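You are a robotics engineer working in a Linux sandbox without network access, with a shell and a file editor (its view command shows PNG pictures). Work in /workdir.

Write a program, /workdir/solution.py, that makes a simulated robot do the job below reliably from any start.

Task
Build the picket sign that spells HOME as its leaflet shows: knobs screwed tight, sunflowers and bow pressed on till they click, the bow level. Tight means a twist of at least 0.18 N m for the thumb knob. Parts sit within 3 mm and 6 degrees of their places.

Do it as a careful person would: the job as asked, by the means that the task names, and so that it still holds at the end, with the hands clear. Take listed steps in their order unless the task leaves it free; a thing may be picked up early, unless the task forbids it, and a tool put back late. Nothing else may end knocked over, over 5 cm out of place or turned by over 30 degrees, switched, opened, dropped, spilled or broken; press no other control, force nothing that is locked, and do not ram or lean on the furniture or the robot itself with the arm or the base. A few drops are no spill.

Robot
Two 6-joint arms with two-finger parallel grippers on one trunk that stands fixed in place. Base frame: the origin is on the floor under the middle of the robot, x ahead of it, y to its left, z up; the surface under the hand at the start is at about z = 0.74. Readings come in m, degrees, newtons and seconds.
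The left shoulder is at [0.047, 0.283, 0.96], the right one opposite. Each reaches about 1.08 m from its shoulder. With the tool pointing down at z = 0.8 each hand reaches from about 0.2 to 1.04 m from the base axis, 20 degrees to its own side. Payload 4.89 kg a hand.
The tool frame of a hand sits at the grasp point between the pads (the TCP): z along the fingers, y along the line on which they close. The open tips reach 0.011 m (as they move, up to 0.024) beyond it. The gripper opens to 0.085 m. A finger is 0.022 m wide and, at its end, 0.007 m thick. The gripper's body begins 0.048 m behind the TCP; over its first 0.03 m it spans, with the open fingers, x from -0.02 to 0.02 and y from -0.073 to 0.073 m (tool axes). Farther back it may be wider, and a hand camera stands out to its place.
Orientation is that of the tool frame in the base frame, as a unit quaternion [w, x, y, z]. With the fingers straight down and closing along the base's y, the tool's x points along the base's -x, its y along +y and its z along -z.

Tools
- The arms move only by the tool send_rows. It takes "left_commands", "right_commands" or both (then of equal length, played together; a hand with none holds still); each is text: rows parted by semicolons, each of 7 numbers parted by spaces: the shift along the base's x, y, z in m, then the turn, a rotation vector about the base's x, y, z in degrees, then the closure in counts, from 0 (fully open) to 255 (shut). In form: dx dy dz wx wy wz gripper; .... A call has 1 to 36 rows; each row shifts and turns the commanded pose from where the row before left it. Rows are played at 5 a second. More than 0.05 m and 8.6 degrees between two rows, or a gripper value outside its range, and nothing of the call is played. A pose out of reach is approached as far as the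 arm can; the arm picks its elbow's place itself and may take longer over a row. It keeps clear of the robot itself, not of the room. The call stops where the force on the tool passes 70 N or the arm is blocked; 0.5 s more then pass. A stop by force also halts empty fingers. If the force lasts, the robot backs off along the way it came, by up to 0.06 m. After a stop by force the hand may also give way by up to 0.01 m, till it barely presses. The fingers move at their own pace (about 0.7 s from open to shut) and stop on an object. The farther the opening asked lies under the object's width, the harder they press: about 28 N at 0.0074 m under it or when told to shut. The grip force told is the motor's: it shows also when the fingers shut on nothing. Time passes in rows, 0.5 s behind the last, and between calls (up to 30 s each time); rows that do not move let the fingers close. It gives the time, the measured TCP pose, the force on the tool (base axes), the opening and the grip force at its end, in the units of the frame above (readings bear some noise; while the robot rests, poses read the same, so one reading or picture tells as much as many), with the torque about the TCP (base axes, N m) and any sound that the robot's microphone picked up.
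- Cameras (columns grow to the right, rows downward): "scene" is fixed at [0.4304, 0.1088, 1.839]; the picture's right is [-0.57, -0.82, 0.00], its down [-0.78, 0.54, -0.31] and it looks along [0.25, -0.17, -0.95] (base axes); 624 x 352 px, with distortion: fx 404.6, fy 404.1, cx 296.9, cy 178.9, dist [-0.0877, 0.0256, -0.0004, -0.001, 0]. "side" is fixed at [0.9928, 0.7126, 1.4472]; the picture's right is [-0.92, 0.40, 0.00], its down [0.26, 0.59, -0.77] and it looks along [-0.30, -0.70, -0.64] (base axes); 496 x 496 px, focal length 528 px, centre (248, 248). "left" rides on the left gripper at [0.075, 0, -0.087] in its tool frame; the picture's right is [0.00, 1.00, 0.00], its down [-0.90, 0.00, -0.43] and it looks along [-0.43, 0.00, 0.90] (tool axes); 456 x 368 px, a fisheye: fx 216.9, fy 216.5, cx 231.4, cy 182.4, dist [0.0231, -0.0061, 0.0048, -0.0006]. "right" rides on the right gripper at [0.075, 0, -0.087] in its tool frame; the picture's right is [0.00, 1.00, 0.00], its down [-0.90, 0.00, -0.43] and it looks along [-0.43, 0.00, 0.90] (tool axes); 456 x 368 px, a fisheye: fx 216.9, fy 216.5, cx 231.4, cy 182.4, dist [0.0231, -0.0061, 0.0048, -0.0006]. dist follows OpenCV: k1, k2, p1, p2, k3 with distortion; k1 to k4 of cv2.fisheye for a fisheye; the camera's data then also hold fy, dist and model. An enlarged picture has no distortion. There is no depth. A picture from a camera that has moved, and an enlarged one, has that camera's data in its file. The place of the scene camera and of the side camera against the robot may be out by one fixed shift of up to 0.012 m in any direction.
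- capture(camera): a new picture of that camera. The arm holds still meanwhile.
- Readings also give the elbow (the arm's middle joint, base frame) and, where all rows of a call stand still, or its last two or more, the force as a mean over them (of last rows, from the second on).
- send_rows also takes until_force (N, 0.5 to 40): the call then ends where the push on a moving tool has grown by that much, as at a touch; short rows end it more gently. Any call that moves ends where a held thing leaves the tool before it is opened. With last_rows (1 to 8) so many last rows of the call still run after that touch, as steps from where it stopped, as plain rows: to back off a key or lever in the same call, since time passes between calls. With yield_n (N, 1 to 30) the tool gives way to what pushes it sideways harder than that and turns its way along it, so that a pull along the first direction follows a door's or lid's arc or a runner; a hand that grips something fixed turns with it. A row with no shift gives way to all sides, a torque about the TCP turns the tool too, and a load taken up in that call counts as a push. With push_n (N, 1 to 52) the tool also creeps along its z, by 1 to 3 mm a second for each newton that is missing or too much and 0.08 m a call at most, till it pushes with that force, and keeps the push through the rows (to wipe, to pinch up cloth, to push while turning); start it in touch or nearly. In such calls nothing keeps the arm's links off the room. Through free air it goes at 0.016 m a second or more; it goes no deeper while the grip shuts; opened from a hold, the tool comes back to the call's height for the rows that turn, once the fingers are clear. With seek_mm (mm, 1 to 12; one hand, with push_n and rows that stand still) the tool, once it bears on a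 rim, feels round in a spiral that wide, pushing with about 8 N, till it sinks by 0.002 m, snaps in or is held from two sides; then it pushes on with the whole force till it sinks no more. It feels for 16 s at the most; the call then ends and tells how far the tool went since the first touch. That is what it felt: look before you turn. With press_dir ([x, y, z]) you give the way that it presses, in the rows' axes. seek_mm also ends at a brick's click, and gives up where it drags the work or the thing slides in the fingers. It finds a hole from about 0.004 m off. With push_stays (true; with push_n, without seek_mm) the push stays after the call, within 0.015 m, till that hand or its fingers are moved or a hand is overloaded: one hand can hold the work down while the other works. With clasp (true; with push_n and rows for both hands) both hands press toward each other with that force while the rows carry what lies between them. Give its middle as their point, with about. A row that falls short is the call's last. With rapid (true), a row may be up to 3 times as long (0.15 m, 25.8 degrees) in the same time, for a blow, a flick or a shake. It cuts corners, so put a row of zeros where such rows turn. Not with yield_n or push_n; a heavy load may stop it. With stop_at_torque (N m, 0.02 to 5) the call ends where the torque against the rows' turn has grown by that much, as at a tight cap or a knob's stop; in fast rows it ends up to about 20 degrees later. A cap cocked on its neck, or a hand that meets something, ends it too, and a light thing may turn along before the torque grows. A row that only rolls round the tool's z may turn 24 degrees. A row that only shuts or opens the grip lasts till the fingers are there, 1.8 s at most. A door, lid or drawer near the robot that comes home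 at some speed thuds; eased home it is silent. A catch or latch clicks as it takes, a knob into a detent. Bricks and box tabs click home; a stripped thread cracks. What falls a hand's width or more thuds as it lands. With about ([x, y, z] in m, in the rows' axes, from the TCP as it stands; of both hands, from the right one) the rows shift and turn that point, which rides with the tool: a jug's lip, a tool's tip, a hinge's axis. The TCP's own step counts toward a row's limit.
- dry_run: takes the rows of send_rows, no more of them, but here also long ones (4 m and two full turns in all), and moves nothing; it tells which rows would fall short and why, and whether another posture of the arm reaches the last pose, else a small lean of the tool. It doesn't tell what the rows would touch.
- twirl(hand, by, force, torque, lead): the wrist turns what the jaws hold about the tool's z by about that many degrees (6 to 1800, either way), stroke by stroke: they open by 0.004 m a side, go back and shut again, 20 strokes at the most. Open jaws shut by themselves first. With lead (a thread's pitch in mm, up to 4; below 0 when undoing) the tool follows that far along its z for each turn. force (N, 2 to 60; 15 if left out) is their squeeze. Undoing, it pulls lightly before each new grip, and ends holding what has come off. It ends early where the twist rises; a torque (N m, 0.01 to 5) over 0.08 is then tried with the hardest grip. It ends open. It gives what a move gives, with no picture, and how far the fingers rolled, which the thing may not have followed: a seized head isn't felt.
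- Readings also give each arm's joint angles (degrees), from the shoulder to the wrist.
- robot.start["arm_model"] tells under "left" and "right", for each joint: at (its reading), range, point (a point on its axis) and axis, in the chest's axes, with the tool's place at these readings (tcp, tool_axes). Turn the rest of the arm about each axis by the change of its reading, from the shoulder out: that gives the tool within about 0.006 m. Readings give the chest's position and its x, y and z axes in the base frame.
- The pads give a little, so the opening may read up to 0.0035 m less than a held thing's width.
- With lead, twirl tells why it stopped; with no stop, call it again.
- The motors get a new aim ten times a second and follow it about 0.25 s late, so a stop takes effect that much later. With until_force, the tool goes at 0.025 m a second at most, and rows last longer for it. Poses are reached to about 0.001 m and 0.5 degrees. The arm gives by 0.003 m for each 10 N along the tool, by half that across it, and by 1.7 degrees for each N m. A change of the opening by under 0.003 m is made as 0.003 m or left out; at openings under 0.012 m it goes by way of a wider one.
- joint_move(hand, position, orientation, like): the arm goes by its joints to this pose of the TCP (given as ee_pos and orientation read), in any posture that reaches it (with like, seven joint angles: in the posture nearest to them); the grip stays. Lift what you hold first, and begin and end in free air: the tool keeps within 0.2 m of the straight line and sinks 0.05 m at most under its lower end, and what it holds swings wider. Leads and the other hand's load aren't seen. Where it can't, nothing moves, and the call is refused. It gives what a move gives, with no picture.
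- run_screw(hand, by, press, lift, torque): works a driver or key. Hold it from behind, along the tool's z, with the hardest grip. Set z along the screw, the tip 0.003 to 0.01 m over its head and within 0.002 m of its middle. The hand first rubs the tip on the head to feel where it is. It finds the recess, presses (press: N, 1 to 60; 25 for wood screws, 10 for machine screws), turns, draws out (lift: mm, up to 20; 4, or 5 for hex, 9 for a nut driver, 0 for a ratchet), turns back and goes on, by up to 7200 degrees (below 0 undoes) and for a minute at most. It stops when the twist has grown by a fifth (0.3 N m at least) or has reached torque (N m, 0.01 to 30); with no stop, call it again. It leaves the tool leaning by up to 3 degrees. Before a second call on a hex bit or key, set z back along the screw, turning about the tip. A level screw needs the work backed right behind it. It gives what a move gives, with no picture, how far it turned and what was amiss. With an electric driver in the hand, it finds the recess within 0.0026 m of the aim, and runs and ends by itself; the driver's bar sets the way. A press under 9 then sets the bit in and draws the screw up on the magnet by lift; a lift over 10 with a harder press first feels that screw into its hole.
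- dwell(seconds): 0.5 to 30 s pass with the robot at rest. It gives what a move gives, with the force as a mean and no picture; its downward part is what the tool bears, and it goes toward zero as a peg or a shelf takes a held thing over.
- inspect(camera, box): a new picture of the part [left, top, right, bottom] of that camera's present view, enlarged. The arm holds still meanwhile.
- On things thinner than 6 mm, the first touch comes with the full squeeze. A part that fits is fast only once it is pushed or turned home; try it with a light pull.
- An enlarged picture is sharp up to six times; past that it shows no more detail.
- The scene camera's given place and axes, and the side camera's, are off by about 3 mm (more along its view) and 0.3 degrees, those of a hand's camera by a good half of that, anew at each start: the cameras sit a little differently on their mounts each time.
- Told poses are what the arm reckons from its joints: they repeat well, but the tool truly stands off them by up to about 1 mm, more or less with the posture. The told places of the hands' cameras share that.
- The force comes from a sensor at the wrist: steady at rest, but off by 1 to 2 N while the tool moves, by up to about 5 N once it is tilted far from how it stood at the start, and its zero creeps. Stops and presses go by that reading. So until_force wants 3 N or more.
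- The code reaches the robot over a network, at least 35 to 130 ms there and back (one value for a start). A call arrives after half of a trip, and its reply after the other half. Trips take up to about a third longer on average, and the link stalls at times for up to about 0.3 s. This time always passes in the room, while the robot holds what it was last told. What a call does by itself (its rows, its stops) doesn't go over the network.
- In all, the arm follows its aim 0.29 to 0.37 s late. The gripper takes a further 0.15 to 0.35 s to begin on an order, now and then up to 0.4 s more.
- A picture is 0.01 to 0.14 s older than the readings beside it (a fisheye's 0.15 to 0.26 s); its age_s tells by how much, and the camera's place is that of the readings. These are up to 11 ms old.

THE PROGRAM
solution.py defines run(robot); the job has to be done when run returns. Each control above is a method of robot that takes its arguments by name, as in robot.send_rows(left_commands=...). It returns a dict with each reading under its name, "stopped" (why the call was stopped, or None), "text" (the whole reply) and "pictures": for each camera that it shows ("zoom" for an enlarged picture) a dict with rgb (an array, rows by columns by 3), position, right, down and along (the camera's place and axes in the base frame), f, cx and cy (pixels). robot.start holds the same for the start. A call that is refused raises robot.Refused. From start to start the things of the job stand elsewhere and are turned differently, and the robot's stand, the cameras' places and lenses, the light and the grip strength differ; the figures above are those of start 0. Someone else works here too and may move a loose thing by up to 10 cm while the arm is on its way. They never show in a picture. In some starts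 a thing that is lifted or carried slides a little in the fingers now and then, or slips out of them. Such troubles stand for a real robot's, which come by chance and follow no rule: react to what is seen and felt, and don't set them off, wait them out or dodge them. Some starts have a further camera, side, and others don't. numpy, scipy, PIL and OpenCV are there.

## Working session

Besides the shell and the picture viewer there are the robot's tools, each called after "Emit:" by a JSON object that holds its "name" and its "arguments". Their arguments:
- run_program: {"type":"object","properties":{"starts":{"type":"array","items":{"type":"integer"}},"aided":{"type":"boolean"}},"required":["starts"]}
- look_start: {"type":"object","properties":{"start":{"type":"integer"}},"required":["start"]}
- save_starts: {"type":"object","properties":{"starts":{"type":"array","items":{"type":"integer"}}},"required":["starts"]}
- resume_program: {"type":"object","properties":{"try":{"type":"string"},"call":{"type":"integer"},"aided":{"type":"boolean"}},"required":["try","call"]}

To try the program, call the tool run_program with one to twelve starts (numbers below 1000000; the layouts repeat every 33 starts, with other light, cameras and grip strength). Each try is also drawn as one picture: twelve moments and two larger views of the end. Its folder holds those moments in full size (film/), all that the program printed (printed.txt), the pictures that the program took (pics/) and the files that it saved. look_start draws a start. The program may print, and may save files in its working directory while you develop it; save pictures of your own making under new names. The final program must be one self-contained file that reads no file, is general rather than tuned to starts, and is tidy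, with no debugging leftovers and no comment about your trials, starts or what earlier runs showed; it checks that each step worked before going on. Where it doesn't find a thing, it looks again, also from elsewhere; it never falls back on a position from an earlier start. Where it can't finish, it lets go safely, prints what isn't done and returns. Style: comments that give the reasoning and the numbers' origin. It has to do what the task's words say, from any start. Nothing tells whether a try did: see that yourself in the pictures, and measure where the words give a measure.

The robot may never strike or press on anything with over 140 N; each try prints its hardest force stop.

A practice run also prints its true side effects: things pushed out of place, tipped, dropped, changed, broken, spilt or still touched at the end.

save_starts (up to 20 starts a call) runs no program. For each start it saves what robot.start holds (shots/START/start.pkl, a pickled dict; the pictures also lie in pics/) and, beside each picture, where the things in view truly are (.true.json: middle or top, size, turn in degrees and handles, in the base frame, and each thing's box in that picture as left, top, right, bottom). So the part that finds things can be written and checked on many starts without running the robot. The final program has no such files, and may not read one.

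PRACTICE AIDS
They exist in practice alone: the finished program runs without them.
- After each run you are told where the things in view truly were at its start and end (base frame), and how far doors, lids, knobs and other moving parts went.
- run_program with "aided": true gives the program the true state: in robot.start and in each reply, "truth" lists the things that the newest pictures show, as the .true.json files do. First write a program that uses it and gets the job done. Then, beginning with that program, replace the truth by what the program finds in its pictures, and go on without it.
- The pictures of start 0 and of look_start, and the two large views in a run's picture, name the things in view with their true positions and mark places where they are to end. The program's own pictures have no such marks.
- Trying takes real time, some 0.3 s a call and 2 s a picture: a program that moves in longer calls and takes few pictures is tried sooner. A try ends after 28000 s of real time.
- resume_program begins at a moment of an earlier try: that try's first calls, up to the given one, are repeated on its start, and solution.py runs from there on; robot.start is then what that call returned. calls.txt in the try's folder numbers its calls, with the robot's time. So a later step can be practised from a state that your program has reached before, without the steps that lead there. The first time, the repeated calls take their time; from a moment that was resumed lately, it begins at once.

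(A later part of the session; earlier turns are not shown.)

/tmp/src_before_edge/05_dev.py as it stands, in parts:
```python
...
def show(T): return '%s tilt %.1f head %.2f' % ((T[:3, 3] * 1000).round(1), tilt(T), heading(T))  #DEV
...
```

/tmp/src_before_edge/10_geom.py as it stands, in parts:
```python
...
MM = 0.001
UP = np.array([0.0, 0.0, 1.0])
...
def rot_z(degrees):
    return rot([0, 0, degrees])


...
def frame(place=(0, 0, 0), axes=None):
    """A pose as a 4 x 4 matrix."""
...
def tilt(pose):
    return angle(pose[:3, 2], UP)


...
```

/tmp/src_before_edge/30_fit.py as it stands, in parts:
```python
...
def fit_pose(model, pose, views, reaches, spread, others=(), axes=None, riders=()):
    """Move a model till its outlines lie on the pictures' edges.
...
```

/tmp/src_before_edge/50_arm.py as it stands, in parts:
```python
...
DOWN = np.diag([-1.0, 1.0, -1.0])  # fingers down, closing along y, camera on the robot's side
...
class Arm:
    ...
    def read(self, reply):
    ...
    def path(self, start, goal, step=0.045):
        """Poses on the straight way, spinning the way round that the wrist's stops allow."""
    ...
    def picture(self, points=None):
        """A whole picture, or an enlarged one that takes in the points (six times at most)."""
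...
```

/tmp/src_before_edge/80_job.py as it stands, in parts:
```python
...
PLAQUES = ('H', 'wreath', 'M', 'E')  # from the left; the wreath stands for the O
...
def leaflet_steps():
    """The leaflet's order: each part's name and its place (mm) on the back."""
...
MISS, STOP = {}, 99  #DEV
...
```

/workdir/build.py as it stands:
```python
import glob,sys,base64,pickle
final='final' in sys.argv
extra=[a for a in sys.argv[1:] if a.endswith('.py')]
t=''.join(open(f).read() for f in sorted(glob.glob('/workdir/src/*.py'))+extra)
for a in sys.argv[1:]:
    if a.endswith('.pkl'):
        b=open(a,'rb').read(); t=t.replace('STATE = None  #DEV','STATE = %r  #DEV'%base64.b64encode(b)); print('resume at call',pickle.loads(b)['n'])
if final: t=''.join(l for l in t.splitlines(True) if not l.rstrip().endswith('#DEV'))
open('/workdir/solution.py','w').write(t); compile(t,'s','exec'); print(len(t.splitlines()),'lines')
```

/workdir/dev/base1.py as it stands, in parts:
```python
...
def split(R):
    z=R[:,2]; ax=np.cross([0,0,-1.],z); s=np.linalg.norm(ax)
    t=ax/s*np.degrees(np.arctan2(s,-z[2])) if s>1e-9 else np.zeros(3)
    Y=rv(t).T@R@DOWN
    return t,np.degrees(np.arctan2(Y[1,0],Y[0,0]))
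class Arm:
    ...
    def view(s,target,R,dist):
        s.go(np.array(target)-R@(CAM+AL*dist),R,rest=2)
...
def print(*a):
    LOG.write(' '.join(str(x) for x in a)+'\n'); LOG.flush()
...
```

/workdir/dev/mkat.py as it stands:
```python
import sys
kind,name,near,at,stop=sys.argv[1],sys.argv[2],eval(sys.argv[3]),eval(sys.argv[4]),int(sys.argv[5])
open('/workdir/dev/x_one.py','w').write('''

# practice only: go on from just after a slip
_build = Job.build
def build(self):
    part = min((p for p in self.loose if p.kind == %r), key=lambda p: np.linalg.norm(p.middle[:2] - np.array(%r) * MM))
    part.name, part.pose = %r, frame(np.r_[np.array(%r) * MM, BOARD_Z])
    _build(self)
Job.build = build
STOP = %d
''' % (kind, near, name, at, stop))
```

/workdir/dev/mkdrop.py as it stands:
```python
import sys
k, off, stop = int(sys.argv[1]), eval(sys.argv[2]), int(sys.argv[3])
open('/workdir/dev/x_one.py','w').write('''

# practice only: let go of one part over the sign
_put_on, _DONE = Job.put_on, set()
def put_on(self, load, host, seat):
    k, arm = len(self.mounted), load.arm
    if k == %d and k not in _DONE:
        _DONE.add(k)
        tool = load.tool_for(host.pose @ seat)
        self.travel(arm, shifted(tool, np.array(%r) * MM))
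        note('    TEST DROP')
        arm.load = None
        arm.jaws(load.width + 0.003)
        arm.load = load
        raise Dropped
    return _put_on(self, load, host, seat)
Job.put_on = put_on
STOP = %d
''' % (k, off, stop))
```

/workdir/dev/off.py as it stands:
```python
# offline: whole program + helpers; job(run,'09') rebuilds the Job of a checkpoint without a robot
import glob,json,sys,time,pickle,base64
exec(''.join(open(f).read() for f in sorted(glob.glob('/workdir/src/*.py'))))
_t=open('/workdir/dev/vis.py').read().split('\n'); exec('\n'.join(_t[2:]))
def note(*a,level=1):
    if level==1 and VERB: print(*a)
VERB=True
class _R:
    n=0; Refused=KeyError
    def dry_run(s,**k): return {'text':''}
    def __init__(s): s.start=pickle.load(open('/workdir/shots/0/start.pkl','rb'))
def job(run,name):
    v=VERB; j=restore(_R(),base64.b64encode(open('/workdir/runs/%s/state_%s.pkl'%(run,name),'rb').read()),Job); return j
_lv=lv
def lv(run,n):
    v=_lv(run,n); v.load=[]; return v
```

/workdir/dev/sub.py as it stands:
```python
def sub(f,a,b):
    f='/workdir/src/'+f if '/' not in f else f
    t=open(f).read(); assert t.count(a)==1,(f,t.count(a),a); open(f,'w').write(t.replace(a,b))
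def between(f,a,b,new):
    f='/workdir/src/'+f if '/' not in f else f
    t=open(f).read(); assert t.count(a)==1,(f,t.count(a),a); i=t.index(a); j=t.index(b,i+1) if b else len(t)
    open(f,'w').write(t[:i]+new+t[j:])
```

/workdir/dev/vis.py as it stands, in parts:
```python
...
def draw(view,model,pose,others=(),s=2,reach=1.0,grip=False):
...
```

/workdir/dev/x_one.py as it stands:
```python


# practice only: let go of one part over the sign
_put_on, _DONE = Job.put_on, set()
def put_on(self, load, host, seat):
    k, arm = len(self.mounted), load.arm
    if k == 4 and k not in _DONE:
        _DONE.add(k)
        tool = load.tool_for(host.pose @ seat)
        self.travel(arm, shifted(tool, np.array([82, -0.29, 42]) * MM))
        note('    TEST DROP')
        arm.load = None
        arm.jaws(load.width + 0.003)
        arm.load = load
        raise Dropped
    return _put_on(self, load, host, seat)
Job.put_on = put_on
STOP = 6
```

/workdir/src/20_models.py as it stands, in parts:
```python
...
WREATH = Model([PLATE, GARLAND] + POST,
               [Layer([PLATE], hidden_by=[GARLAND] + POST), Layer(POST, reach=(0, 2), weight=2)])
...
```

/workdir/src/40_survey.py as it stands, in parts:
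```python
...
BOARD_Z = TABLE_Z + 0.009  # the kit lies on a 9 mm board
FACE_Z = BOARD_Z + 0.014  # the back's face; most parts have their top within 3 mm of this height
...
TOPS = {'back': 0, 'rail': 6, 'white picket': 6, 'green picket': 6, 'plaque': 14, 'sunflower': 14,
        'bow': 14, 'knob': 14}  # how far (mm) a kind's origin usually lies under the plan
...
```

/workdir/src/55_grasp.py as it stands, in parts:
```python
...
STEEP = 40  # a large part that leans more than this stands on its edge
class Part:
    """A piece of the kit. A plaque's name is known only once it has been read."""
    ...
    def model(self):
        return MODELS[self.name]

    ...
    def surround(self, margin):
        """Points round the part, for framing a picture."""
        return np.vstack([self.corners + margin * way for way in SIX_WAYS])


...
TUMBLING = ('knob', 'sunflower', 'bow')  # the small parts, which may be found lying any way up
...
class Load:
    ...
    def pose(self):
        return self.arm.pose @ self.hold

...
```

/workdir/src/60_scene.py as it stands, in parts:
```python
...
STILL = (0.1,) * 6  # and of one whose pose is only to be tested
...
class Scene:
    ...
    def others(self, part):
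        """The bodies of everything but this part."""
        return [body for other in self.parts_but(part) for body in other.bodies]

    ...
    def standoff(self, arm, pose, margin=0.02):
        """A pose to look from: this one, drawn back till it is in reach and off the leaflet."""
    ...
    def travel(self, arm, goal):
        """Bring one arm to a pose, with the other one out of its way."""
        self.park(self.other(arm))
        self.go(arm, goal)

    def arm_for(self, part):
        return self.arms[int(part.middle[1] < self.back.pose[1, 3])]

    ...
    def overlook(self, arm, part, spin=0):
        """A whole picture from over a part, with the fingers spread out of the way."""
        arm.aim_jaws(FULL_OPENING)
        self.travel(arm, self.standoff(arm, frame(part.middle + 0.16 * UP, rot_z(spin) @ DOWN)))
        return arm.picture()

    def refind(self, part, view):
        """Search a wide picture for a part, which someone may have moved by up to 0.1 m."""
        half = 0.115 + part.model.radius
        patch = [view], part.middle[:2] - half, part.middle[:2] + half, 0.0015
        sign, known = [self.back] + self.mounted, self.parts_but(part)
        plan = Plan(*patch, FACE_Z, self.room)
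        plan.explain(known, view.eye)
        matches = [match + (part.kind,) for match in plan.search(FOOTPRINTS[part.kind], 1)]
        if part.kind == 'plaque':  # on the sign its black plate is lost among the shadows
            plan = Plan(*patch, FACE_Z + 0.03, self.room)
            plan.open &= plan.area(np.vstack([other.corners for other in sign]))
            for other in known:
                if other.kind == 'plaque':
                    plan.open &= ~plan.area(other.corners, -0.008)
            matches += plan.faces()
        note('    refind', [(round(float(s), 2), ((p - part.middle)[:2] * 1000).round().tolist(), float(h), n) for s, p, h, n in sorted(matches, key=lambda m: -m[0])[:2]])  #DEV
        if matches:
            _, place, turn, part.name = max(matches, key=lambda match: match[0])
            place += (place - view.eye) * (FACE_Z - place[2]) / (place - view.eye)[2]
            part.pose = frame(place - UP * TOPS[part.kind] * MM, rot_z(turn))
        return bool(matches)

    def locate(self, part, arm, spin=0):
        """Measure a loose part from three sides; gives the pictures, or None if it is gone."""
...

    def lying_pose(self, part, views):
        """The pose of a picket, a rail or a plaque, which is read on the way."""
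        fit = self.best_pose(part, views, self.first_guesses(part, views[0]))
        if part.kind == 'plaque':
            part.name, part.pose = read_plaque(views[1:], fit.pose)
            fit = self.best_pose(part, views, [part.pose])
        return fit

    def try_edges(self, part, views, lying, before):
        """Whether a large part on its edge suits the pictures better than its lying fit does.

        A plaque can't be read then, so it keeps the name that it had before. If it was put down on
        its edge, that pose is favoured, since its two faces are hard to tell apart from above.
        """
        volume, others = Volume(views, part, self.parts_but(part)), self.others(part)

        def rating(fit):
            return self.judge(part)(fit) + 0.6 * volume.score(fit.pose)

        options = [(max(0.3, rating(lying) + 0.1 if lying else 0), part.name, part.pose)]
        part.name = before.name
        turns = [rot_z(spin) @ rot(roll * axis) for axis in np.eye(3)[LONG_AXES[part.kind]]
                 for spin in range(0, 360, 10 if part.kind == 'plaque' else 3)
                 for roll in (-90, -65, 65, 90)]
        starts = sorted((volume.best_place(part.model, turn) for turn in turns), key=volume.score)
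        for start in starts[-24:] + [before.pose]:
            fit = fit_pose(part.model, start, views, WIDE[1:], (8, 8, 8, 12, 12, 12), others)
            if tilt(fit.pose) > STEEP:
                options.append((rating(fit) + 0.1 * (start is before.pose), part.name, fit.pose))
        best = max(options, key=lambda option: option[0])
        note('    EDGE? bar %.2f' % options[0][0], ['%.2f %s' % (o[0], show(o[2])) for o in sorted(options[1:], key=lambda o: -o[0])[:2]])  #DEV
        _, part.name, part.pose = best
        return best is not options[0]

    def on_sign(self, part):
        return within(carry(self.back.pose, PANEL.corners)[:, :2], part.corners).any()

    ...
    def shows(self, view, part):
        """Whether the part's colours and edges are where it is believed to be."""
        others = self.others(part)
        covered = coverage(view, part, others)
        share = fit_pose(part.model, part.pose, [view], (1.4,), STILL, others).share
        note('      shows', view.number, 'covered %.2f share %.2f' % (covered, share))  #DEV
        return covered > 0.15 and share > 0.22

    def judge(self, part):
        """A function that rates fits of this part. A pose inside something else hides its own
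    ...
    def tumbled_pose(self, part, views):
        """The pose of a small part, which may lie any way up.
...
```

```bash
cd /workdir; cut -c1-190 runs/035_start115/log.txt | grep -v "shows\|flat 0" | head -70; python3 dev/mkat.py rail rail '[547,-15]' '[585.4,-14.2]' 7; python3 build.py dev/x_one.py runs/034_start116/state_05.pkl
```

```text
checkpoint 04 call 183
STEP 4 rail (62.0, 0, 9.0) t 286.9
    refind [(0.84, [1.0, -2.0], 2.0, 'rail')]
    EDGE? bar 0.98 ['1.00 [847.2  39.3 763.5] tilt 118.7 head 1.04', '0.99 [847.4  32.5 763. ] tilt 119.6 head 1.37']
  located rail [847.2  39.3 763.5] tilt 118.7 head 1.04 share 0.55 views 0 
  NO PLAN
    refind [(0.85, [-3.0, -0.0], 2.0, 'rail')]
    EDGE? bar 0.94 ['0.77 [536.3  42.6 777. ] tilt 96.6 head 0.23', '0.75 [545.1  35.1 762.5] tilt 135.5 head -180.00']
  located rail [547.1  34.9 757.1] tilt 0.1 head 0.10 share 0.43 views 3 
  plan direct right (270, 26, 0, 0, [0.0, 0.0, 0.0]) pitch 0 open 42 cost 1.3 goal [748.7  35.2 772. ] tilt 0.0 head -0.12
    refit [547.   34.9 757.3] tilt 0.1 head 0.03
    refit [546.9  35.  757.3] tilt 0.2 head 0.04
    gripped 0.026 hold [-0.6 -0.4 26.4] tilt 179.9 head 90.12
    in hand 8 shift [ 0.74 -0.17 -0.18] turn [-0.01 -0.04 -0.12] share 0.53 w 0.026
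    TEST DROP
    DROPPED at [831.1  34.5 814. ] tilt 0.1 head -0.41 361.0
    refind [(0.58, [-9.0, -0.0], 2.0, 'rail')]
    EDGE? bar 0.71 ['0.88 [822.5  33.2 760.2] tilt 124.9 head -0.46', '0.88 [822.5  33.4 760.2] tilt 124.9 head 179.56']
  located rail [822.5  33.2 760.2] tilt 124.9 head -0.46 share 0.73 views 9 
  NO PLAN
    refind [(0.53, [-3.0, -2.0], 2.0, 'rail')]
    EDGE? bar 0.47 ['1.00 [817.9  33.6 760.3] tilt 80.0 head -178.37', '1.00 [817.9  33.6 760.3] tilt 80.0 head 1.63']
  located rail [817.9  33.6 760.3] tilt 80.0 head -178.37 share 0.62 views 12 
  plan RESTAGE right (90, 9.0, 90, 0, [0.0, -0.0, 0.0]) pitch 0 open 17 cost 10.3 goal [ 916.  -325.2  750.6] tilt 55.0 head 179.88
    refit [817.5  33.7 761.6] tilt 79.6 head -175.95
    refit [817.5  33.8 761.7] tilt 79.5 head -176.20
    gripped 0.0087 hold [ 0.1 -5.  22.4] tilt 90.1 head -149.94
    in hand 17 shift [ 0.   -0.12  0.01] turn [-0.   -0.04  0.16] share 0.88 w 0.0087
    in hand 18 shift [-0.   -0.09  0.33] turn [-0.04 -0.01 -0.06] share 0.98 w 0.0087
    refind [(0.83, [-0.0, -5.0], 2.0, 'rail')]
    EDGE? bar 0.99 ['0.91 [847.4  35.5 764.9] tilt 139.0 head 0.01', '0.89 [838.1  32.  778.5] tilt 94.5 head -177.18']
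  located rail [850.1  34.8 757.4] tilt 0.1 head -0.19 share 0.46 views 19 
  plan direct right (90, 26, 0, 0, [0.0, -0.0, 0.0]) pitch 0 open 42 cost 1.3 goal [748.7  35.2 772. ] tilt 0.0 head -0.12
    refit [850.   34.8 757.6] tilt 0.3 head -0.11
    refit [850.2  34.9 757.3] tilt 0.5 head -0.06
    gripped 0.026 hold [ 0.2  0.2 25.6] tilt 179.6 head -89.94
    in hand 24 shift [-0.18 -0.29 -0.12] turn [-0.01  0.11 -0.17] share 0.40 w 0.026
    sign [25] [ 0.29 -0.1   0.07] turn -0.04 share 0.80 458
    in hand 26 shift [-0.14  0.08 -0.22] turn [0.02 0.71 0.02] share 0.70 w 0.026
    host 27 [0.34 0.2  0.  ] share 0.83 55 
    down: height 0.8 off [-0.4   0.08] force [0.  0.5 1.4] True 
    sign [28] [ 0.04 -0.31  0.23] turn 0.15 share 0.74 738
    check 29 [-0.07  0.64] turn 0.12 shares [0.6]
checkpoint 05 call 330
STEP 5 rail (-62.0, 0, 9.0) t 512.9
    refind [(0.7, [-11.0, -12.0], -2.0, 'rail')]
  located rail [ 912.5 -323.9  740.5] tilt 0.1 head -0.43 share 0.84 views 31 
  plan direct right (90, 26, 0, 0, [-0.0, -0.0, 0.0]) pitch 0 open 42 cost 1.3 goal [625.1  34.9 772. ] tilt 0.0 head -0.01
    refit [ 912.6 -323.9  740.4] tilt 0.2 head -0.42
    refit [ 912.6 -324.   740.4] tilt 0.3 head -0.41
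    gripped 0.026 hold [-0.1 -0.9 26.3] tilt 179.6 head -90.00
    in hand 36 shift [-0.27 -0.23 -0.13] turn [-0.02  0.15 -0.02] share 0.78 w 0.026
    sign [37] [-0.57  0.46  0.04] turn -0.10 share 0.76 454
    in hand 38 shift [ 0.45 -0.   -0.63] turn [-0.01  0.42 -0.04] share 0.76 w 0.026
    host 39 [ 0.84 -0.08  0.  ] share 0.71 55 
    down: height 0.6 off [0.49 0.59] force [0.2 0.6 0.9] True 
    sign [40] [ 0.23 -0.07  0.11] turn -0.03 share 0.80 671
    check 41 [ 1.01 -0.76] turn 0.14 shares [0.56]
resume at call 418
2490 lines
```

Emit:
{"name": "resume_program", "arguments": {"try": "034_start116", "call": 439}}

```text
start 116: the program ran to its end; ended at 870 s after 120 calls; force stops 0; side effects: none; picture: runs/036_start116/film.png
truly, at the start (base frame, m): sign back middle [0.7, -0.015, 0.769], turned -90.0 degrees; white picket middle [0.646, 0.37, 0.765], turned -90.0 degrees; green picket middle [0.646, 0.285, 0.765], turned -90.0 degrees; white picket middle [0.646, -0.315, 0.765], turned -90.0 degrees; green picket middle [0.646, -0.4, 0.765], turned -90.0 degrees; cross rail middle [0.547, -0.015, 0.761], turned -90.0 degrees; cross rail middle [0.85, -0.015, 0.761], turned -90.0 degrees; letter h plaque middle [0.85, 0.27, 0.757], turned -60.0 degrees; wreath plaque middle [0.809, 0.39, 0.765], turned -151.0 degrees; letter m plaque middle [0.992, -0.354, 0.748], turned -7.0 degrees; letter e plaque middle [0.858, -0.322, 0.757], turned 71.0 degrees; thumb knob middle [0.517, 0.225, 0.758], turned -29.0 degrees; sunflower button middle [0.532, 0.16, 0.759], turned 123.0 degrees; thumb knob middle [0.582, 0.228, 0.758], turned -123.0 degrees; sunflower button middle [0.739, 0.203, 0.759], turned 9.0 degrees; thumb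 knob middle [0.559, -0.192, 0.758], turned -67.0 degrees
truly, at the end (base frame, m): sign back middle [0.7, -0.014, 0.769], turned -90.0 degrees; white picket middle [0.697, 0.085, 0.771], turned -90.0 degrees; green picket middle [0.698, 0.019, 0.771], turned -89.0 degrees; white picket middle [0.699, -0.047, 0.771], turned -90.0 degrees; green picket middle [0.699, -0.114, 0.771], turned -90.0 degrees; cross rail middle [0.625, -0.014, 0.776], turned -90.0 degrees; cross rail middle [0.749, -0.014, 0.776], turned -90.0 degrees; letter h plaque middle [0.85, 0.27, 0.757], turned -60.0 degrees; wreath plaque middle [0.809, 0.39, 0.765], turned -151.0 degrees; letter m plaque middle [0.992, -0.354, 0.748], turned -7.0 degrees; letter e plaque middle [0.858, -0.322, 0.757], turned 71.0 degrees; thumb knob middle [0.517, 0.225, 0.758], turned -29.0 degrees; sunflower button middle [0.532, 0.16, 0.759], turned 123.0 degrees; thumb knob middle [0.748, 0.085, 0.79], turned -146.0 degrees; sunflower button middle [0.739, 0.203, 0.759], turned 9.0 degrees; thumb knob middle [0.559, -0.192, 0.758], turned -67.0 degrees
Not mounted: knob, knob, knob, sunflower, sunflower, sunflower, sunflower, H, wreath, M, E, bow
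```

```bash
cd /workdir; cat > /tmp/e3.py <<'EOF'
exec(open('/workdir/dev/sub.py').read())
sub('60_scene.py','''            if tilt(fit.pose) > STEEP:
''','''            if STEEP < tilt(fit.pose) < (100 if part.kind == 'rail' else 180):  # its faces are alike
''')
EOF
python3 /tmp/e3.py; cat > dev/edges.py <<'EOF'
# rerun every low-share locate of a large part, to see what the on-edge search makes of it
exec(open('/workdir/dev/off.py').read())
import re,os
OUT=[]
def note(*a,level=1):
    if level==1 and any(k in str(a[0]) for k in ('EDGE','refind')): OUT.append(a)
runs=sorted(sum((glob.glob('/workdir/runs/%s*'%r) for r in sys.argv[1].split(',')),[]))
for r in runs:
    run=os.path.basename(r)
    for k,c in zip(*[iter(re.split(r'^STEP (\d+) ',open(r+'/log.txt').read(),flags=re.M)[1:])]*2):
        k=int(k); ms=list(re.finditer(r'located (.*?) \[(.*?)\] tilt (\S+) head (\S+) share (\S+) views (\d+)',c))
        for i,m in enumerate(ms[:4]):
            nm=m.group(1)
            if nm in TUMBLING or float(m.group(5))>=0.52 or not os.path.exists(r+'/state_%02d.pkl'%k): continue
            j=job(run,'%02d'%k); name,spot=leaflet_steps()[k]; p=np.array(m.group(2).split(),float)*MM
            kind='plaque' if nm in PLAQUES or nm=='plaque' else nm
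            first=np.array(ms[0].group(2).split(),float)*MM
            d=[x for x in ms[:i+1] if x.group(1)==nm][0]; first=np.array(d.group(2).split(),float)*MM
            part=min((q for q in j.loose if q.kind==kind),key=lambda q:np.linalg.norm(q.pose[:3,3]-first))
            part.name=nm; part.pose=frame(np.r_[p[:2],BOARD_Z],rot_z(float(m.group(4)))); n=int(m.group(6))
            try: vs=[lv(run,n+t) for t in range(3)]
            except IndexError: continue
            arm=j.arm_for(part); j.overlook=lambda *a: vs[0]; j.travel=lambda *a: 0; it=iter(vs[1:]); arm.picture=lambda *a: next(it)
            OUT.clear(); ok=j.locate(part,arm)
            nxt=c[m.end():ms[i+1].start() if i+1<len(ms) else None]
            what='ok' if 'in hand' in nxt else ','.join(sorted(set(re.findall('BLOCKED|WRONG WIDTH|MOVED|NO PLAN|MISS',nxt))))
            e=[o for o in OUT if 'EDGE' in o[0]]; rf=OUT[0][1]
            print(run,k,n,nm,'score',rf[0][0] if rf else None,'share',m.group(5),'tilt',m.group(3),'then',what,'|',e and (e[0][0].split()[-1],[(x.split()[0],x.split('tilt')[1].split()[0]) for x in e[0][1][:1]]),'FLIP' if tilt(part.pose)>40 else '','' if ok else 'gone',flush=True)
EOF
(python3 dev/edges.py 025,026,027 > /tmp/edges_a.txt 2>&1 &) ; timeout 570 python3 dev/edges.py 028,034,035 > /tmp/edges_b.txt 2>&1; cat /tmp/edges_a.txt /tmp/edges_b.txt | cut -c1-150
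```

```text
025_start36 4 66 rail score 0.85 share 0.42 tilt 0.1 then ok | ('0.98', [('0.83', '67.14')])  
025_start36 5 78 rail score 0.86 share 0.39 tilt 0.0 then ok | ('0.88', [('0.61', '48.53')])  
025_start40 4 78 rail score 0.84 share 0.44 tilt 0.1 then ok | ('1.01', [('0.73', '40.57')])  
025_start40 5 90 rail score 0.86 share 0.39 tilt 0.1 then ok | ('0.88', [('0.62', '47.24')])  
025_start42 4 72 rail score 0.85 share 0.45 tilt 0.1 then ok | ('1.01', [('0.76', '47.44')])  
025_start42 5 84 rail score 0.84 share 0.39 tilt 0.2 then ok | ('0.82', [('0.57', '47.92')])  
025_start44 5 78 rail score 0.85 share 0.39 tilt 0.1 then ok | ('0.91', [('0.63', '46.85')])  
025_start45 5 78 rail score 0.86 share 0.40 tilt 0.2 then ok | ('0.93', [('0.81', '45.47')])  
025_start47 4 81 rail score 0.83 share 0.35 tilt 0.1 then ok | ('0.92', [('0.76', '49.25')])  
025_start47 5 93 rail score 0.84 share 0.27 tilt 0.2 then ok | ('0.79', [('0.60', '95.95')])  
025_start49 5 78 rail score 0.85 share 0.31 tilt 0.1 then ok | ('0.82', [('0.76', '51.23')])  
025_start49 5 87 rail score 0.52 share 0.47 tilt 0.2 then ok | ('0.48', [('0.39', '53.20')])  
025_start50 4 66 rail score 0.84 share 0.49 tilt 0.2 then ok | ('1.05', [('0.79', '65.73')])  
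025_start50 5 78 rail score 0.85 share 0.42 tilt 0.1 then ok | ('0.96', [('0.71', '62.63')])  
025_start51 5 78 rail score 0.83 share 0.40 tilt 0.1 then ok | ('0.91', [('0.87', '95.59')])  
025_start52 5 78 rail score 0.84 share 0.41 tilt 0.1 then ok | ('0.98', [('0.74', '83.88')])  
025_start66 4 66 rail score 0.85 share 0.44 tilt 0.1 then ok | ('0.99', [('0.88', '49.38')])  
025_start66 5 78 rail score 0.86 share 0.42 tilt 0.1 then MOVED | ('0.85', [('0.56', '50.02')])  
025_start66 5 82 rail score 0.81 share 0.39 tilt 0.1 then MOVED | ('0.85', [('0.57', '45.98')])  
025_start66 5 87 rail score 0.84 share 0.42 tilt 0.1 then ok | ('0.85', [('0.56', '45.58')])  
025_start67 5 98 rail score 0.86 share 0.42 tilt 0.1 then ok | ('0.94', [('0.66', '48.76')])  
026_start67 5 103 rail score 0.85 share 0.42 tilt 0.1 then ok | ('0.93', [('0.63', '47.59')])  
026_start68 4 79 rail score 0.81 share 0.43 tilt 0.2 then ok | ('0.86', [('0.54', '72.28')])  
026_start68 5 91 rail score 0.83 share 0.32 tilt 0.1 then ok | ('0.87', [('0.72', '66.34')])  
026_start69 5 78 rail score 0.86 share 0.41 tilt 0.1 then ok | ('0.96', [('0.91', '49.97')])  
026_start70 5 78 rail score 0.85 share 0.42 tilt 0.1 then ok | ('0.95', [('0.75', '95.22')])  
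026_start71 5 84 rail score 0.83 share 0.44 tilt 0.1 then ok | ('1.00', [('0.91', '94.85')])  
026_start72 5 78 rail score 0.84 share 0.40 tilt 0.1 then ok | ('0.92', [('0.78', '42.61')])  
026_start73 4 66 rail score 0.86 share 0.47 tilt 0.1 then ok | ('1.03', [('0.93', '68.20')])  
026_start73 5 78 rail score 0.86 share 0.40 tilt 0.2 then ok | ('0.90', [('0.63', '95.65')])  
026_start74 5 78 rail score 0.85 share 0.40 tilt 0.2 then ok | ('0.91', [('0.64', '48.35')])  
026_start75 4 66 rail score 0.84 share 0.42 tilt 0.1 then ok | ('0.95', [('0.88', '60.53')])  
026_start75 5 78 rail score 0.84 share 0.42 tilt 0.1 then ok | ('0.98', [('0.82', '45.87')])  
028_start102 4 72 rail score 0.83 share 0.43 tilt 0.3 then ok | ('0.98', [('0.92', '67.17')])  
028_start102 5 90 rail score 0.84 share 0.35 tilt 0.2 then ok | ('0.85', [('0.60', '49.61')])  
028_start104 5 97 rail score 0.82 share 0.37 tilt 0.0 then ok | ('0.89', [('0.65', '48.34')])  
028_start105 4 85 rail score 0.89 share 0.50 tilt 0.1 then ok | []  
028_start105 5 97 rail score 0.89 share 0.40 tilt 0.1 then ok | ('0.95', [('0.66', '48.72')])  
028_start105 15 299 plaque score None share 0.23 tilt 17.3 then MISS | ('0.30', [('0.68', '95.29')]) FLIP 
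028_start106 4 82 rail score 0.83 share 0.43 tilt 0.1 then ok | ('1.00', [('0.88', '99.06')])  
028_start106 5 100 rail score 0.84 share 0.38 tilt 0.0 then ok | ('0.84', [('0.60', '47.02')])  
028_start108 2 48 white picket score 0.58 share 0.37 tilt 22.4 then MOVED | ('0.61', [('1.30', '62.40')]) FLIP 
028_start108 5 102 rail score 0.82 share 0.45 tilt 0.1 then ok | ('0.99', [('0.67', '48.66')])  
028_start108 5 108 rail score 0.82 share 0.17 tilt 0.1 then MISS | []  
028_start108 5 111 rail score 0.82 share 0.25 tilt 0.1 then BLOCKED | []  
028_start108 5 115 rail score 0.81 share 0.22 tilt 0.1 then BLOCKED | []  
028_start109 4 83 rail score 0.85 share 0.49 tilt 0.2 then ok | ('1.04', [('0.94', '65.72')])  
028_start109 5 101 rail score 0.83 share 0.39 tilt 0.0 then ok | ('0.88', [('0.68', '97.92')])  
028_start110 4 98 rail score 0.85 share 0.47 tilt 0.2 then ok | ('0.93', [('0.60', '75.42')])  
028_start110 4 104 rail score 0.86 share 0.28 tilt 0.2 then ok | []  
028_start110 4 120 rail score 0.91 share 0.49 tilt 0.1 then ok | ('0.97', [('0.91', '95.78')])  
028_start110 5 132 rail score 0.85 share 0.37 tilt 0.1 then ok | ('0.93', [('0.75', '66.62')])  
028_start110 5 138 rail score 0.86 share 0.16 tilt 0.2 then MISS | ('1.11', [('0.62', '79.35')])  
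028_start110 5 141 rail score 0.84 share 0.16 tilt 0.1 then BLOCKED | []  
028_start110 5 145 rail score 0.84 share 0.20 tilt 0.2 then BLOCKED | []  
028_start99 5 96 rail score 0.84 share 0.41 tilt 0.0 then ok | ('0.94', [('0.80', '95.58')])  
034_start111 4 79 rail score 0.81 share 0.45 tilt 0.1 then ok | ('0.97', [('0.75', '66.19')])  
034_start111 5 97 rail score 0.83 share 0.39 tilt 0.1 then ok | ('0.84', [('0.56', '47.33')])  
034_start111 5 106 rail score 0.74 share 0.50 tilt 0.1 then NO PLAN | []  
034_start111 5 109 rail score 0.78 share 0.39 tilt 0.1 then NO PLAN | ('0.75', [('0.48', '45.73')])  
034_start112 4 83 rail score 0.86 share 0.46 tilt 0.1 then ok | ('1.02', [('0.72', '47.98')])  
034_start112 4 96 rail score 1.0 share 0.44 tilt 0.0 then ok | ('1.00', [('0.77', '45.29')])  
034_start112 5 108 rail score 0.84 share 0.41 tilt 0.1 then ok | ('0.93', [('0.65', '46.84')])  
034_start112 15 293 wreath score 0.83 share 0.41 tilt 0.1 then ok | ('0.72', [('0.65', '52.90')])  
034_start112 15 299 wreath score 0.85 share 0.43 tilt 7.3 then MISS | []  
034_start113 4 72 rail score 0.84 share 0.38 tilt 0.1 then ok | ('0.94', [('0.74', '49.10')])  
034_start113 5 84 rail score 0.84 share 0.37 tilt 0.1 then ok | ('0.89', [('0.74', '44.57')])  
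034_start113 17 332 E score 0.8 share 0.46 tilt 17.5 then ok | ('0.73', [('0.35', '90.65')])  
034_start114 5 96 rail score 0.85 share 0.43 tilt 0.1 then ok | ('0.93', [('0.73', '43.94')])  
034_start115 4 66 rail score 0.84 share 0.45 tilt 0.1 then ok | ('1.00', [('0.89', '72.43')])  
034_start115 4 72 rail score 0.48 share 0.32 tilt 0.1 then MOVED | ('0.43', [('1.07', '89.75')]) FLIP 
034_start115 4 76 rail score 0.46 share 0.33 tilt 0.2 then MISS | ('0.30', [('0.80', '89.21')]) FLIP 
034_start115 4 79 rail score 0.45 share 0.18 tilt 0.3 then MOVED | ('0.30', [('0.95', '77.17')]) FLIP 
Traceback (most recent call last):
  File "/workdir/dev/edges.py", line 19, in <module>
    part=min((q for q in j.loose if q.kind==kind),key=lambda q:np.linalg.norm(q.pose[:3,3]-first))
ValueError: min() iterable argument is empty
```

```bash
cd /workdir; pkill -f dev/edges.py; cat > /tmp/e4.py <<'EOF'
exec(open('/workdir/dev/sub.py').read())
sub('60_scene.py','''        """Search a wide picture for a part, which someone may have moved by up to 0.1 m."""
''','''        """Search a wide picture for a part, which someone may have moved by up to 0.1 m. Returns
        the match's score, or 0."""
''')
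between('60_scene.py','''        if matches:
            _, place, turn, part.name''','    def lying_pose','''        if not matches:
            return 0.0
        score, place, turn, part.name = max(matches, key=lambda match: match[0])
        place += (place - view.eye) * (FACE_Z - place[2]) / (place - view.eye)[2]
        part.pose = frame(place - UP * TOPS[part.kind] * MM, rot_z(turn))
        return score

    def locate(self, part, arm, spin=0):
        """Measure a loose part from three sides; gives the pictures, or None if it is gone."""
        wide, before = self.overlook(arm, part, spin), Part(part.kind, part.pose, part.name)
        match, small, fit = self.refind(part, wide), part.kind in TUMBLING, None
        if small and not match:
            return None
        views, height = [wide], max(0.1, part.model.radius)
        margin = 0.05 if not match else 0.025 if self.on_sign(part) else 0.012
        for offset in ([-0.04, 0.06 * arm.sense, height], [0.04, -0.06 * arm.sense, height]):
            pose = frame(part.middle + rot_z(spin) @ offset, rot_z(spin) @ DOWN)
            self.travel(arm, self.standoff(arm, pose))
            views.append(arm.picture(part.surround(margin)))
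        if match:
            fit = self.tumbled_pose(part, views) if small else self.lying_pose(part, views)
            part.pose = fit.pose
        # A large part's footprint scores about 0.85 where it lies flat, under 0.7 on its edge.
        doubtful = not small and match < 0.72 and (not fit or self.judge(part)(fit) < 0.5)
        found = doubtful and self.try_edges(part, views, fit, before) or match
        there = found and all(self.shows(view, part) for view in views[1:])
        note('  located', part.name, show(part.pose), 'share %.2f' % fit_pose(part.model, part.pose, views, (1,), STILL, self.others(part)).share, 'views', views[0].number, '' if there else 'NOT THERE')  #DEV
        return views if there else None

''')
EOF
python3 /tmp/e4.py; cut -c1-190 runs/036_start116/log.txt | grep -v "shows\|flat 0" | head -24; python3 dev/mkat.py plaque wreath '[855,330]' '[724.7,-30.6]' 99; python3 build.py dev/x_one.py runs/034_start118/state_15.pkl
```

```text
checkpoint 05 call 418
STEP 5 rail (-62.0, 0, 9.0) t 529.7
    refind [(0.55, [-15.0, -0.0], -2.0, 'rail')]
    EDGE? bar 0.34 ['0.81 [565.4 -14.5 763.1] tilt 89.3 head 13.13', '0.81 [565.4 -14.4 763.1] tilt 89.3 head 12.73']
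  located rail [565.4 -14.5 763.1] tilt 89.3 head 13.13 share 0.37 views 0 
  plan RESTAGE right (270, 9.0, 90, 0, [-4.0, 0.0, 0.0]) pitch 0 open 25 cost 11.8 goal [850.  -18.  767.6] tilt 55.0 head -2.00
    refit [565.6 -14.5 762.7] tilt 89.3 head 27.88
    refit [565.6 -14.5 762.7] tilt 89.3 head 28.37
    gripped 0.0093 hold [ 0.2 -4.7 27.3] tilt 90.2 head 144.03
    in hand 5 shift [-0.   -0.08 -0.  ] turn [-0.  -0.   0.1] share 0.34 w 0.0093
    in hand 6 shift [-0.   -0.05  1.38] turn [-0.02 -0.32  0.14] share 0.98 w 0.0087
    refind [(0.99, [-11.0, 1.0], -2.0, 'rail')]
    EDGE? bar 1.04 ['0.87 [835.1 -21.3 776. ] tilt 116.6 head -1.97', '0.86 [835.1 -21.3 776. ] tilt 116.6 head 178.03']
  located rail [841.8 -17.9 757.3] tilt 0.1 head -2.08 share 0.49 views 7 
  plan direct right (90, 26, 0, 0, [-0.0, 0.0, 0.0]) pitch 0 open 42 cost 1.3 goal [625. -14. 772.] tilt 0.0 head -0.08
    refit [841.7 -17.8 757.4] tilt 0.2 head -2.09
    refit [841.7 -17.8 757.4] tilt 0.3 head -2.10
    gripped 0.0261 hold [ 0.  -0.3 26.2] tilt 179.9 head -90.17
    in hand 12 shift [-0.04 -0.14 -0.14] turn [ 0.    0.18 -0.09] share 0.46 w 0.0261
    sign [13] [-0.48  0.15  0.14] turn -0.13 share 0.59 484
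    in hand 14 shift [ 0.2   0.01 -0.23] turn [-0.    0.24  0.05] share 0.68 w 0.0261
    host 15 [ 0.69 -1.26  0.  ] share 0.67 53 
    down: height 0.8 off [0.39 0.58] force [-0.6  0.1  1.2] True 
    sign [16] [ 0.5  -0.36  0.15] turn 0.13 share 0.69 683
resume at call 797
2492 lines
```

Emit:
{"name": "resume_program", "arguments": {"try": "034_start118", "call": 853}}

```text
start 118: the program ran to its end; ended at 2195 s after 239 calls; force stops 0; side effects: none; picture: runs/037_start118/film.png
truly, at the start (base frame, m): sign back middle [0.7, -0.065, 0.769], turned -90.0 degrees; white picket middle [0.646, 0.32, 0.765], turned -90.0 degrees; green picket middle [0.646, 0.235, 0.765], turned -90.0 degrees; white picket middle [0.647, -0.365, 0.765], turned -90.0 degrees; green picket middle [0.647, -0.45, 0.765], turned -90.0 degrees; cross rail middle [0.547, -0.065, 0.761], turned -90.0 degrees; cross rail middle [0.85, -0.065, 0.761], turned -90.0 degrees; letter h plaque middle [0.82, 0.235, 0.757], turned -90.0 degrees; wreath plaque middle [0.855, 0.33, 0.765], turned 73.0 degrees; letter m plaque middle [0.842, -0.417, 0.757], turned -20.0 degrees; letter e plaque middle [0.828, -0.285, 0.757], turned 64.0 degrees; thumb knob middle [0.517, 0.164, 0.758], turned 120.0 degrees; sunflower button middle [0.69, 0.145, 0.759], turned -90.0 degrees; thumb knob middle [0.625, 0.145, 0.758], turned -90.0 degrees; sunflower button middle [0.755, 0.145, 0.759], turned -90.0 degrees; thumb knob middle [0.519, -0.296, 0.758], turned 89.0 degrees
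truly, at the end (base frame, m): sign back middle [0.699, -0.063, 0.769], turned -90.0 degrees; white picket middle [0.696, 0.037, 0.771], turned -91.0 degrees; green picket middle [0.697, -0.03, 0.771], turned -90.0 degrees; white picket middle [0.697, -0.096, 0.771], turned -90.0 degrees; green picket middle [0.697, -0.162, 0.771], turned -90.0 degrees; cross rail middle [0.623, -0.062, 0.776], turned -90.0 degrees; cross rail middle [0.748, -0.063, 0.776], turned -90.0 degrees; letter h plaque middle [0.685, 0.037, 0.78], turned -90.0 degrees; wreath plaque middle [0.685, -0.029, 0.788], turned -90.0 degrees; letter m plaque middle [0.685, -0.096, 0.78], turned -90.0 degrees; letter e plaque middle [0.685, -0.162, 0.78], turned -90.0 degrees; thumb knob middle [0.624, 0.037, 0.79], turned 94.0 degrees; sunflower button middle [0.623, -0.029, 0.792], turned -91.0 degrees; thumb knob middle [0.748, 0.036, 0.79], turned -115.0 degrees; sunflower button middle [0.747, -0.03, 0.792], turned 148.0 degrees; thumb knob middle [0.623, -0.161, 0.79], turned 69.0 degrees
The sign is finished.
```

```bash
cd /workdir; cut -c1-190 runs/037_start118/log.txt | grep -v "shows\|flat 0" | head -34; python3 dev/mkdrop.py 2 '[-11.89,-61.45,51]' 4; python3 build.py dev/x_one.py runs/034_start117/state_02.pkl
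```

```text
checkpoint 15 call 797
STEP 15 wreath (0, 33.0, 9.0) t 1877.2
    refind []
    EDGE? bar 0.30 ['1.03 [709.4 -29.2 800.3] tilt 86.3 head 1.58', '1.03 [709.4 -29.2 800.2] tilt 86.2 head 1.94']
  located wreath [709.4 -29.2 800.3] tilt 86.3 head 1.58 share 0.66 views 0 
  plan RESTAGE left (0, 50, 0, 0, [0.0, -0.0, 0.0]) pitch 60 open 66 cost 8.7 goal [675.8 147.3 765. ] tilt 35.0 head -0.45
    refit [709.5 -29.2 799.5] tilt 86.0 head -4.88
    refit [709.5 -29.2 799.7] tilt 86.3 head -4.90
    gripped 0.0501 hold [-8.9 -0.1 22.5] tilt 119.9 head 179.92
    in hand 5 shift [-0.08  0.06 -0.17] turn [-0.02 -0.29  0.09] share 0.88 w 0.0501
    in hand 6 shift [-0.11  0.04 -0.03] turn [-0.03 -0.05 -0.02] share 0.93 w 0.0501
    refind [(0.79, [12.0, -3.0], 0.0, 'plaque')]
      wreath [-0.3  -0.51 -0.31 -0.46]
  located wreath [673.1 147.2 749.6] tilt 0.1 head -0.46 share 0.50 views 7 
  plan direct left (0, 50, 0, 0, [0.0, 0.0, 0.0]) pitch 0 open 66 cost 2.2 goal [684.4 -29.7 772. ] tilt 0.0 head -0.45
    refit [673.  147.4 749.7] tilt 0.2 head -0.48
    refit [673.1 147.5 749.5] tilt 0.2 head -0.51
    gripped 0.0501 hold [ 0.1 -0.1 28.1] tilt 179.6 head -179.95
    in hand 12 shift [-0.06 -0.04  0.02] turn [-0.17 -0.12 -0.  ] share 0.38 w 0.0501
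    sign [13] [0.1  0.45 0.  ] turn 0.06 share 0.71 448
    SLID? 0.39 0.83
    in hand 14 shift [-7.55  0.08 -0.27] turn [0.15 1.32 0.12] share 0.83 w 0.0501
    host 15 [-0.3  -0.18  0.  ] share 0.69 162 
    down: height 0.9 off [ 0.29 -0.05] force [-0.6 -0.8  0.9] True 
    sign [16] [ 0.01 -0.21  0.23] turn -0.05 share 0.62 672
    check 17 [0.28 0.04] turn 0.04 shares [0.78]
checkpoint 16 call 899
STEP 16 M (0, -33.0, 9.0) t 1996.1
    refind [(0.87, [2.0, -3.0], 150.0, 'plaque')]
      letters {'H': 0.43, 'M': 0.28, 'E': 0.89}
  located E [ 828.5 -284.8  749.5] tilt 0.1 head 154.31 share 0.83 views 19 
    refind [(0.87, [-1.0, -3.0], 70.0, 'plaque')]
      letters {'H': 0.74, 'M': 0.94, 'E': 0.22}
  located M [ 842.4 -416.8  749.5] tilt 0.2 head 69.98 share 0.80 views 22 
resume at call 141
2500 lines
```

Emit:
{"name": "resume_program", "arguments": {"try": "034_start117", "call": 141}}

```text
start 117: the program ran to its end; ended at 424 s after 181 calls; force stops 0; side effects: none; picture: runs/038_start117/film.png
truly, at the start (base frame, m): sign back middle [0.75, -0.115, 0.769], turned -90.0 degrees; white picket middle [0.696, 0.27, 0.765], turned -90.0 degrees; green picket middle [0.696, 0.185, 0.765], turned -90.0 degrees; white picket middle [0.697, -0.415, 0.765], turned -90.0 degrees; green picket middle [0.697, -0.5, 0.765], turned -90.0 degrees; cross rail middle [0.597, -0.115, 0.761], turned -90.0 degrees; cross rail middle [0.9, -0.115, 0.761], turned -90.0 degrees; letter h plaque middle [0.927, 0.165, 0.757], turned -161.0 degrees; wreath plaque middle [0.911, 0.278, 0.765], turned -109.0 degrees; letter m plaque middle [0.897, -0.535, 0.757], turned 22.0 degrees; letter e plaque middle [1.032, -0.411, 0.748], turned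 -52.0 degrees; thumb knob middle [0.632, 0.077, 0.758], turned 18.0 degrees; sunflower button middle [0.74, 0.095, 0.759], turned -90.0 degrees; thumb knob middle [0.689, 0.123, 0.758], turned 148.0 degrees; sunflower button middle [0.805, 0.095, 0.759], turned -90.0 degrees; thumb knob middle [0.634, -0.351, 0.758], turned 70.0 degrees
truly, at the end (base frame, m): sign back middle [0.751, -0.115, 0.769], turned -90.0 degrees; white picket middle [0.749, -0.016, 0.771], turned -90.0 degrees; green picket middle [0.749, -0.081, 0.771], turned -90.0 degrees; white picket middle [0.748, -0.147, 0.771], turned -90.0 degrees; green picket middle [0.749, -0.213, 0.771], turned -90.0 degrees; cross rail middle [0.597, -0.115, 0.761], turned -90.0 degrees; cross rail middle [0.9, -0.115, 0.761], turned -90.0 degrees; letter h plaque middle [0.927, 0.165, 0.757], turned -161.0 degrees; wreath plaque middle [0.911, 0.278, 0.765], turned -109.0 degrees; letter m plaque middle [0.897, -0.535, 0.757], turned 22.0 degrees; letter e plaque middle [1.032, -0.411, 0.748], turned -52.0 degrees; thumb knob middle [0.632, 0.077, 0.758], turned 18.0 degrees; sunflower button middle [0.74, 0.095, 0.759], turned -90.0 degrees; thumb knob middle [0.689, 0.123, 0.758], turned 148.0 degrees; sunflower button middle [0.805, 0.095, 0.759], turned -90.0 degrees; thumb knob middle [0.634, -0.351, 0.758], turned 70.0 degrees
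Not mounted: rail, rail, knob, knob, knob, knob, sunflower, sunflower, sunflower, sunflower, H, wreath, M, E, bow
```

```bash
cd /workdir; cut -c1-190 runs/038_start117/log.txt | grep -v "shows\|flat 0" | head -30; sed -n 10,24p runs/037_start118/log.txt | cut -c1-170; cat > /tmp/t5.py <<'EOF'
exec(open('/workdir/dev/off.py').read())
T=frame(np.array([673.1,147.2,749.6])*MM,rot_z(-0.46))
ims=[cv2.resize(draw(lv('037_start118',n),WREATH,T),(520,520)) for n in (8,9,10)]
cv2.imwrite('/workdir/dev/t.png',np.hstack(ims))
EOF
python3 /tmp/t5.py; grep -h "wreath \[" runs/02[5-8]*/log.txt runs/034*/log.txt | grep -v located | awk '{gsub(/[\[\]]/," "); a[1]=$2;a[2]=$3;a[3]=$4;a[4]=$5; n=asort(a); printf "%.2f/%.2f ", a[4], a[4]-a[3]}'
```

```text
checkpoint 02 call 141
STEP 2 white picket (0, -33.0, 0) t 220.8
    refind [(0.95, [-7.0, -4.0], 0.0, 'white picket')]
  located white picket [ 686.2 -414.2  757.2] tilt 0.1 head 0.17 share 0.70 views 0 
  plan direct right (0, 52, 0, 0, [0.0, -0.0, 0.0]) pitch 0 open 68 cost 2.0 goal [ 737.2 -147.1  763. ] tilt 0.0 head -0.04
    refit [ 686.  -414.3  757.2] tilt 0.1 head 0.14
    refit [ 685.9 -414.2  757.3] tilt 0.1 head 0.12
    gripped 0.0519 hold [-0.3 -0.1 22.6] tilt 179.9 head -179.78
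    in hand 5 shift [-0.03 -0.04  0.15] turn [-0.05 -0.04 -0.09] share 0.91 w 0.0519
    TEST DROP
    DROPPED at [ 725.1 -208.5  813.3] tilt 0.1 head -0.25 259.9
    refind [(0.66, [14.0, 2.0], 0.0, 'white picket')]
    EDGE? bar 0.59 ['1.34 [ 725.4 -207.7  784.8] tilt 55.5 head 0.14', '1.34 [ 725.4 -207.7  784.8] tilt 55.5 head 0.14']
  located white picket [ 725.4 -207.7  784.8] tilt 55.5 head 0.14 share 0.87 views 6 
  plan RESTAGE right (270, 15.6, 0, 0, [0.0, -0.0, 0.0]) pitch 30 open 32 cost 8.7 goal [ 683. -410.  757.] tilt 0.0 head 0.00
    refit [ 725.2 -207.7  784.8] tilt 55.4 head 0.14
    refit [ 725.1 -207.7  784.8] tilt 55.4 head 0.14
    gripped 0.016 hold [-8.4  0.5 36.4] tilt 150.3 head 90.18
    in hand 11 shift [ 1.82 -0.    0.1 ] turn [-0.03  0.17  0.03] share 0.71 w 0.016
    in hand 12 shift [0.54 0.02 0.44] turn [0.09 4.16 0.01] share 0.89 w 0.016
    refind [(0.93, [-12.0, 0.0], 0.0, 'white picket')]
  located white picket [ 683.  -409.5  757.3] tilt 0.1 head -0.38 share 0.64 views 13 
  plan direct right (0, 52, 0, 0, [0.0, -0.0, 0.0]) pitch 0 open 68 cost 2.0 goal [ 737.2 -147.1  763. ] tilt 0.0 head -0.04
    refit [ 682.8 -409.5  757.3] tilt 0.1 head -0.32
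    refit [ 682.9 -409.6  757.3] tilt 0.1 head -0.29
    gripped 0.0519 hold [ 0.2 -0.1 22.4] tilt 179.7 head 179.95
    in hand 18 shift [ 0.   -0.04  0.05] turn [-0.04  0.05 -0.03] share 0.90 w 0.0519
    sign [19] [0.15 0.44 0.19] turn 0.26 share 0.60 289
    in hand 20 shift [ 0.    0.04 -0.  ] turn [ 0.01 -0.01  0.02] share 0.88 w 0.0519
    host 21 [-0.13 -0.1   0.  ] share 0.79 99 
    refit [709.5 -29.2 799.5] tilt 86.0 head -4.88
      shows 4 covered 0.96 share 0.86
    refit [709.5 -29.2 799.7] tilt 86.3 head -4.90
    gripped 0.0501 hold [-8.9 -0.1 22.5] tilt 119.9 head 179.92
    in hand 5 shift [-0.08  0.06 -0.17] turn [-0.02 -0.29  0.09] share 0.88 w 0.0501
    in hand 6 shift [-0.11  0.04 -0.03] turn [-0.03 -0.05 -0.02] share 0.93 w 0.0501
    refind [(0.79, [12.0, -3.0], 0.0, 'plaque')]
      flat 0.50 [673.1 147.2 749.5] tilt 0.1 head -0.32 free 0.50 [673.3 147.2 749.5] tilt 0.9 head -0.36
      wreath [-0.3  -0.51 -0.31 -0.46]
      flat 0.49 [673.1 147.2 749.6] tilt 0.1 head -0.46 free 0.49 [673.2 147.3 749.4] tilt 2.3 head -0.23
      shows 8 covered 0.75 share 0.56
      shows 9 covered 0.66 share 0.51
  located wreath [673.1 147.2 749.6] tilt 0.1 head -0.46 share 0.50 views 7 
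  plan direct left (0, 50, 0, 0, [0.0, 0.0, 0.0]) pitch 0 open 66 cost 2.2 goal [684.4 -29.7 772. ] tilt 0.0 head -0.45
      shows 10 covered 0.69 share 0.70
0.03/0.41 0.02/0.47 0.02/0.47 0.02/0.47 -0.01/0.48 -0.07/0.37 -0.02/0.44 0.03/0.47 -0.02/0.38 0.02/0.47 0.04/0.49 0.02/0.48 0.02/0.42 0.02/0.44 0.03/0.46 0.03/0.42 0.02/0.44 0.02/0.48 0.04/0.50 0.02/0.43 0.05/0.45 0.03/0.50 0.04/0.41 -0.01/0.48 -0.09/0.37 0.02/0.46 0.02/0.47 0.02/0.45 0.03/0.53 0.04/0.44 0.03/0.46 -0.02/0.45 0.02/0.48 0.03/0.46 -0.08/0.32 0.03/0.47 0.04/0.46 0.03/0.38 0.01/0.49 0.03/0.45 0.01/0.48 0.03/0.54 -0.03/0.38 0.02/0.44 0.02/0.41 0.04/0.44 0.02/0.47 0.02/0.44 -0.13/0.12 -0.03/0.40 -0.01/0.46 0.03/0.37 -0.02/0.42 0.02/0.37 0.02/0.44 0.04/0.49 0.03/0.46 
```

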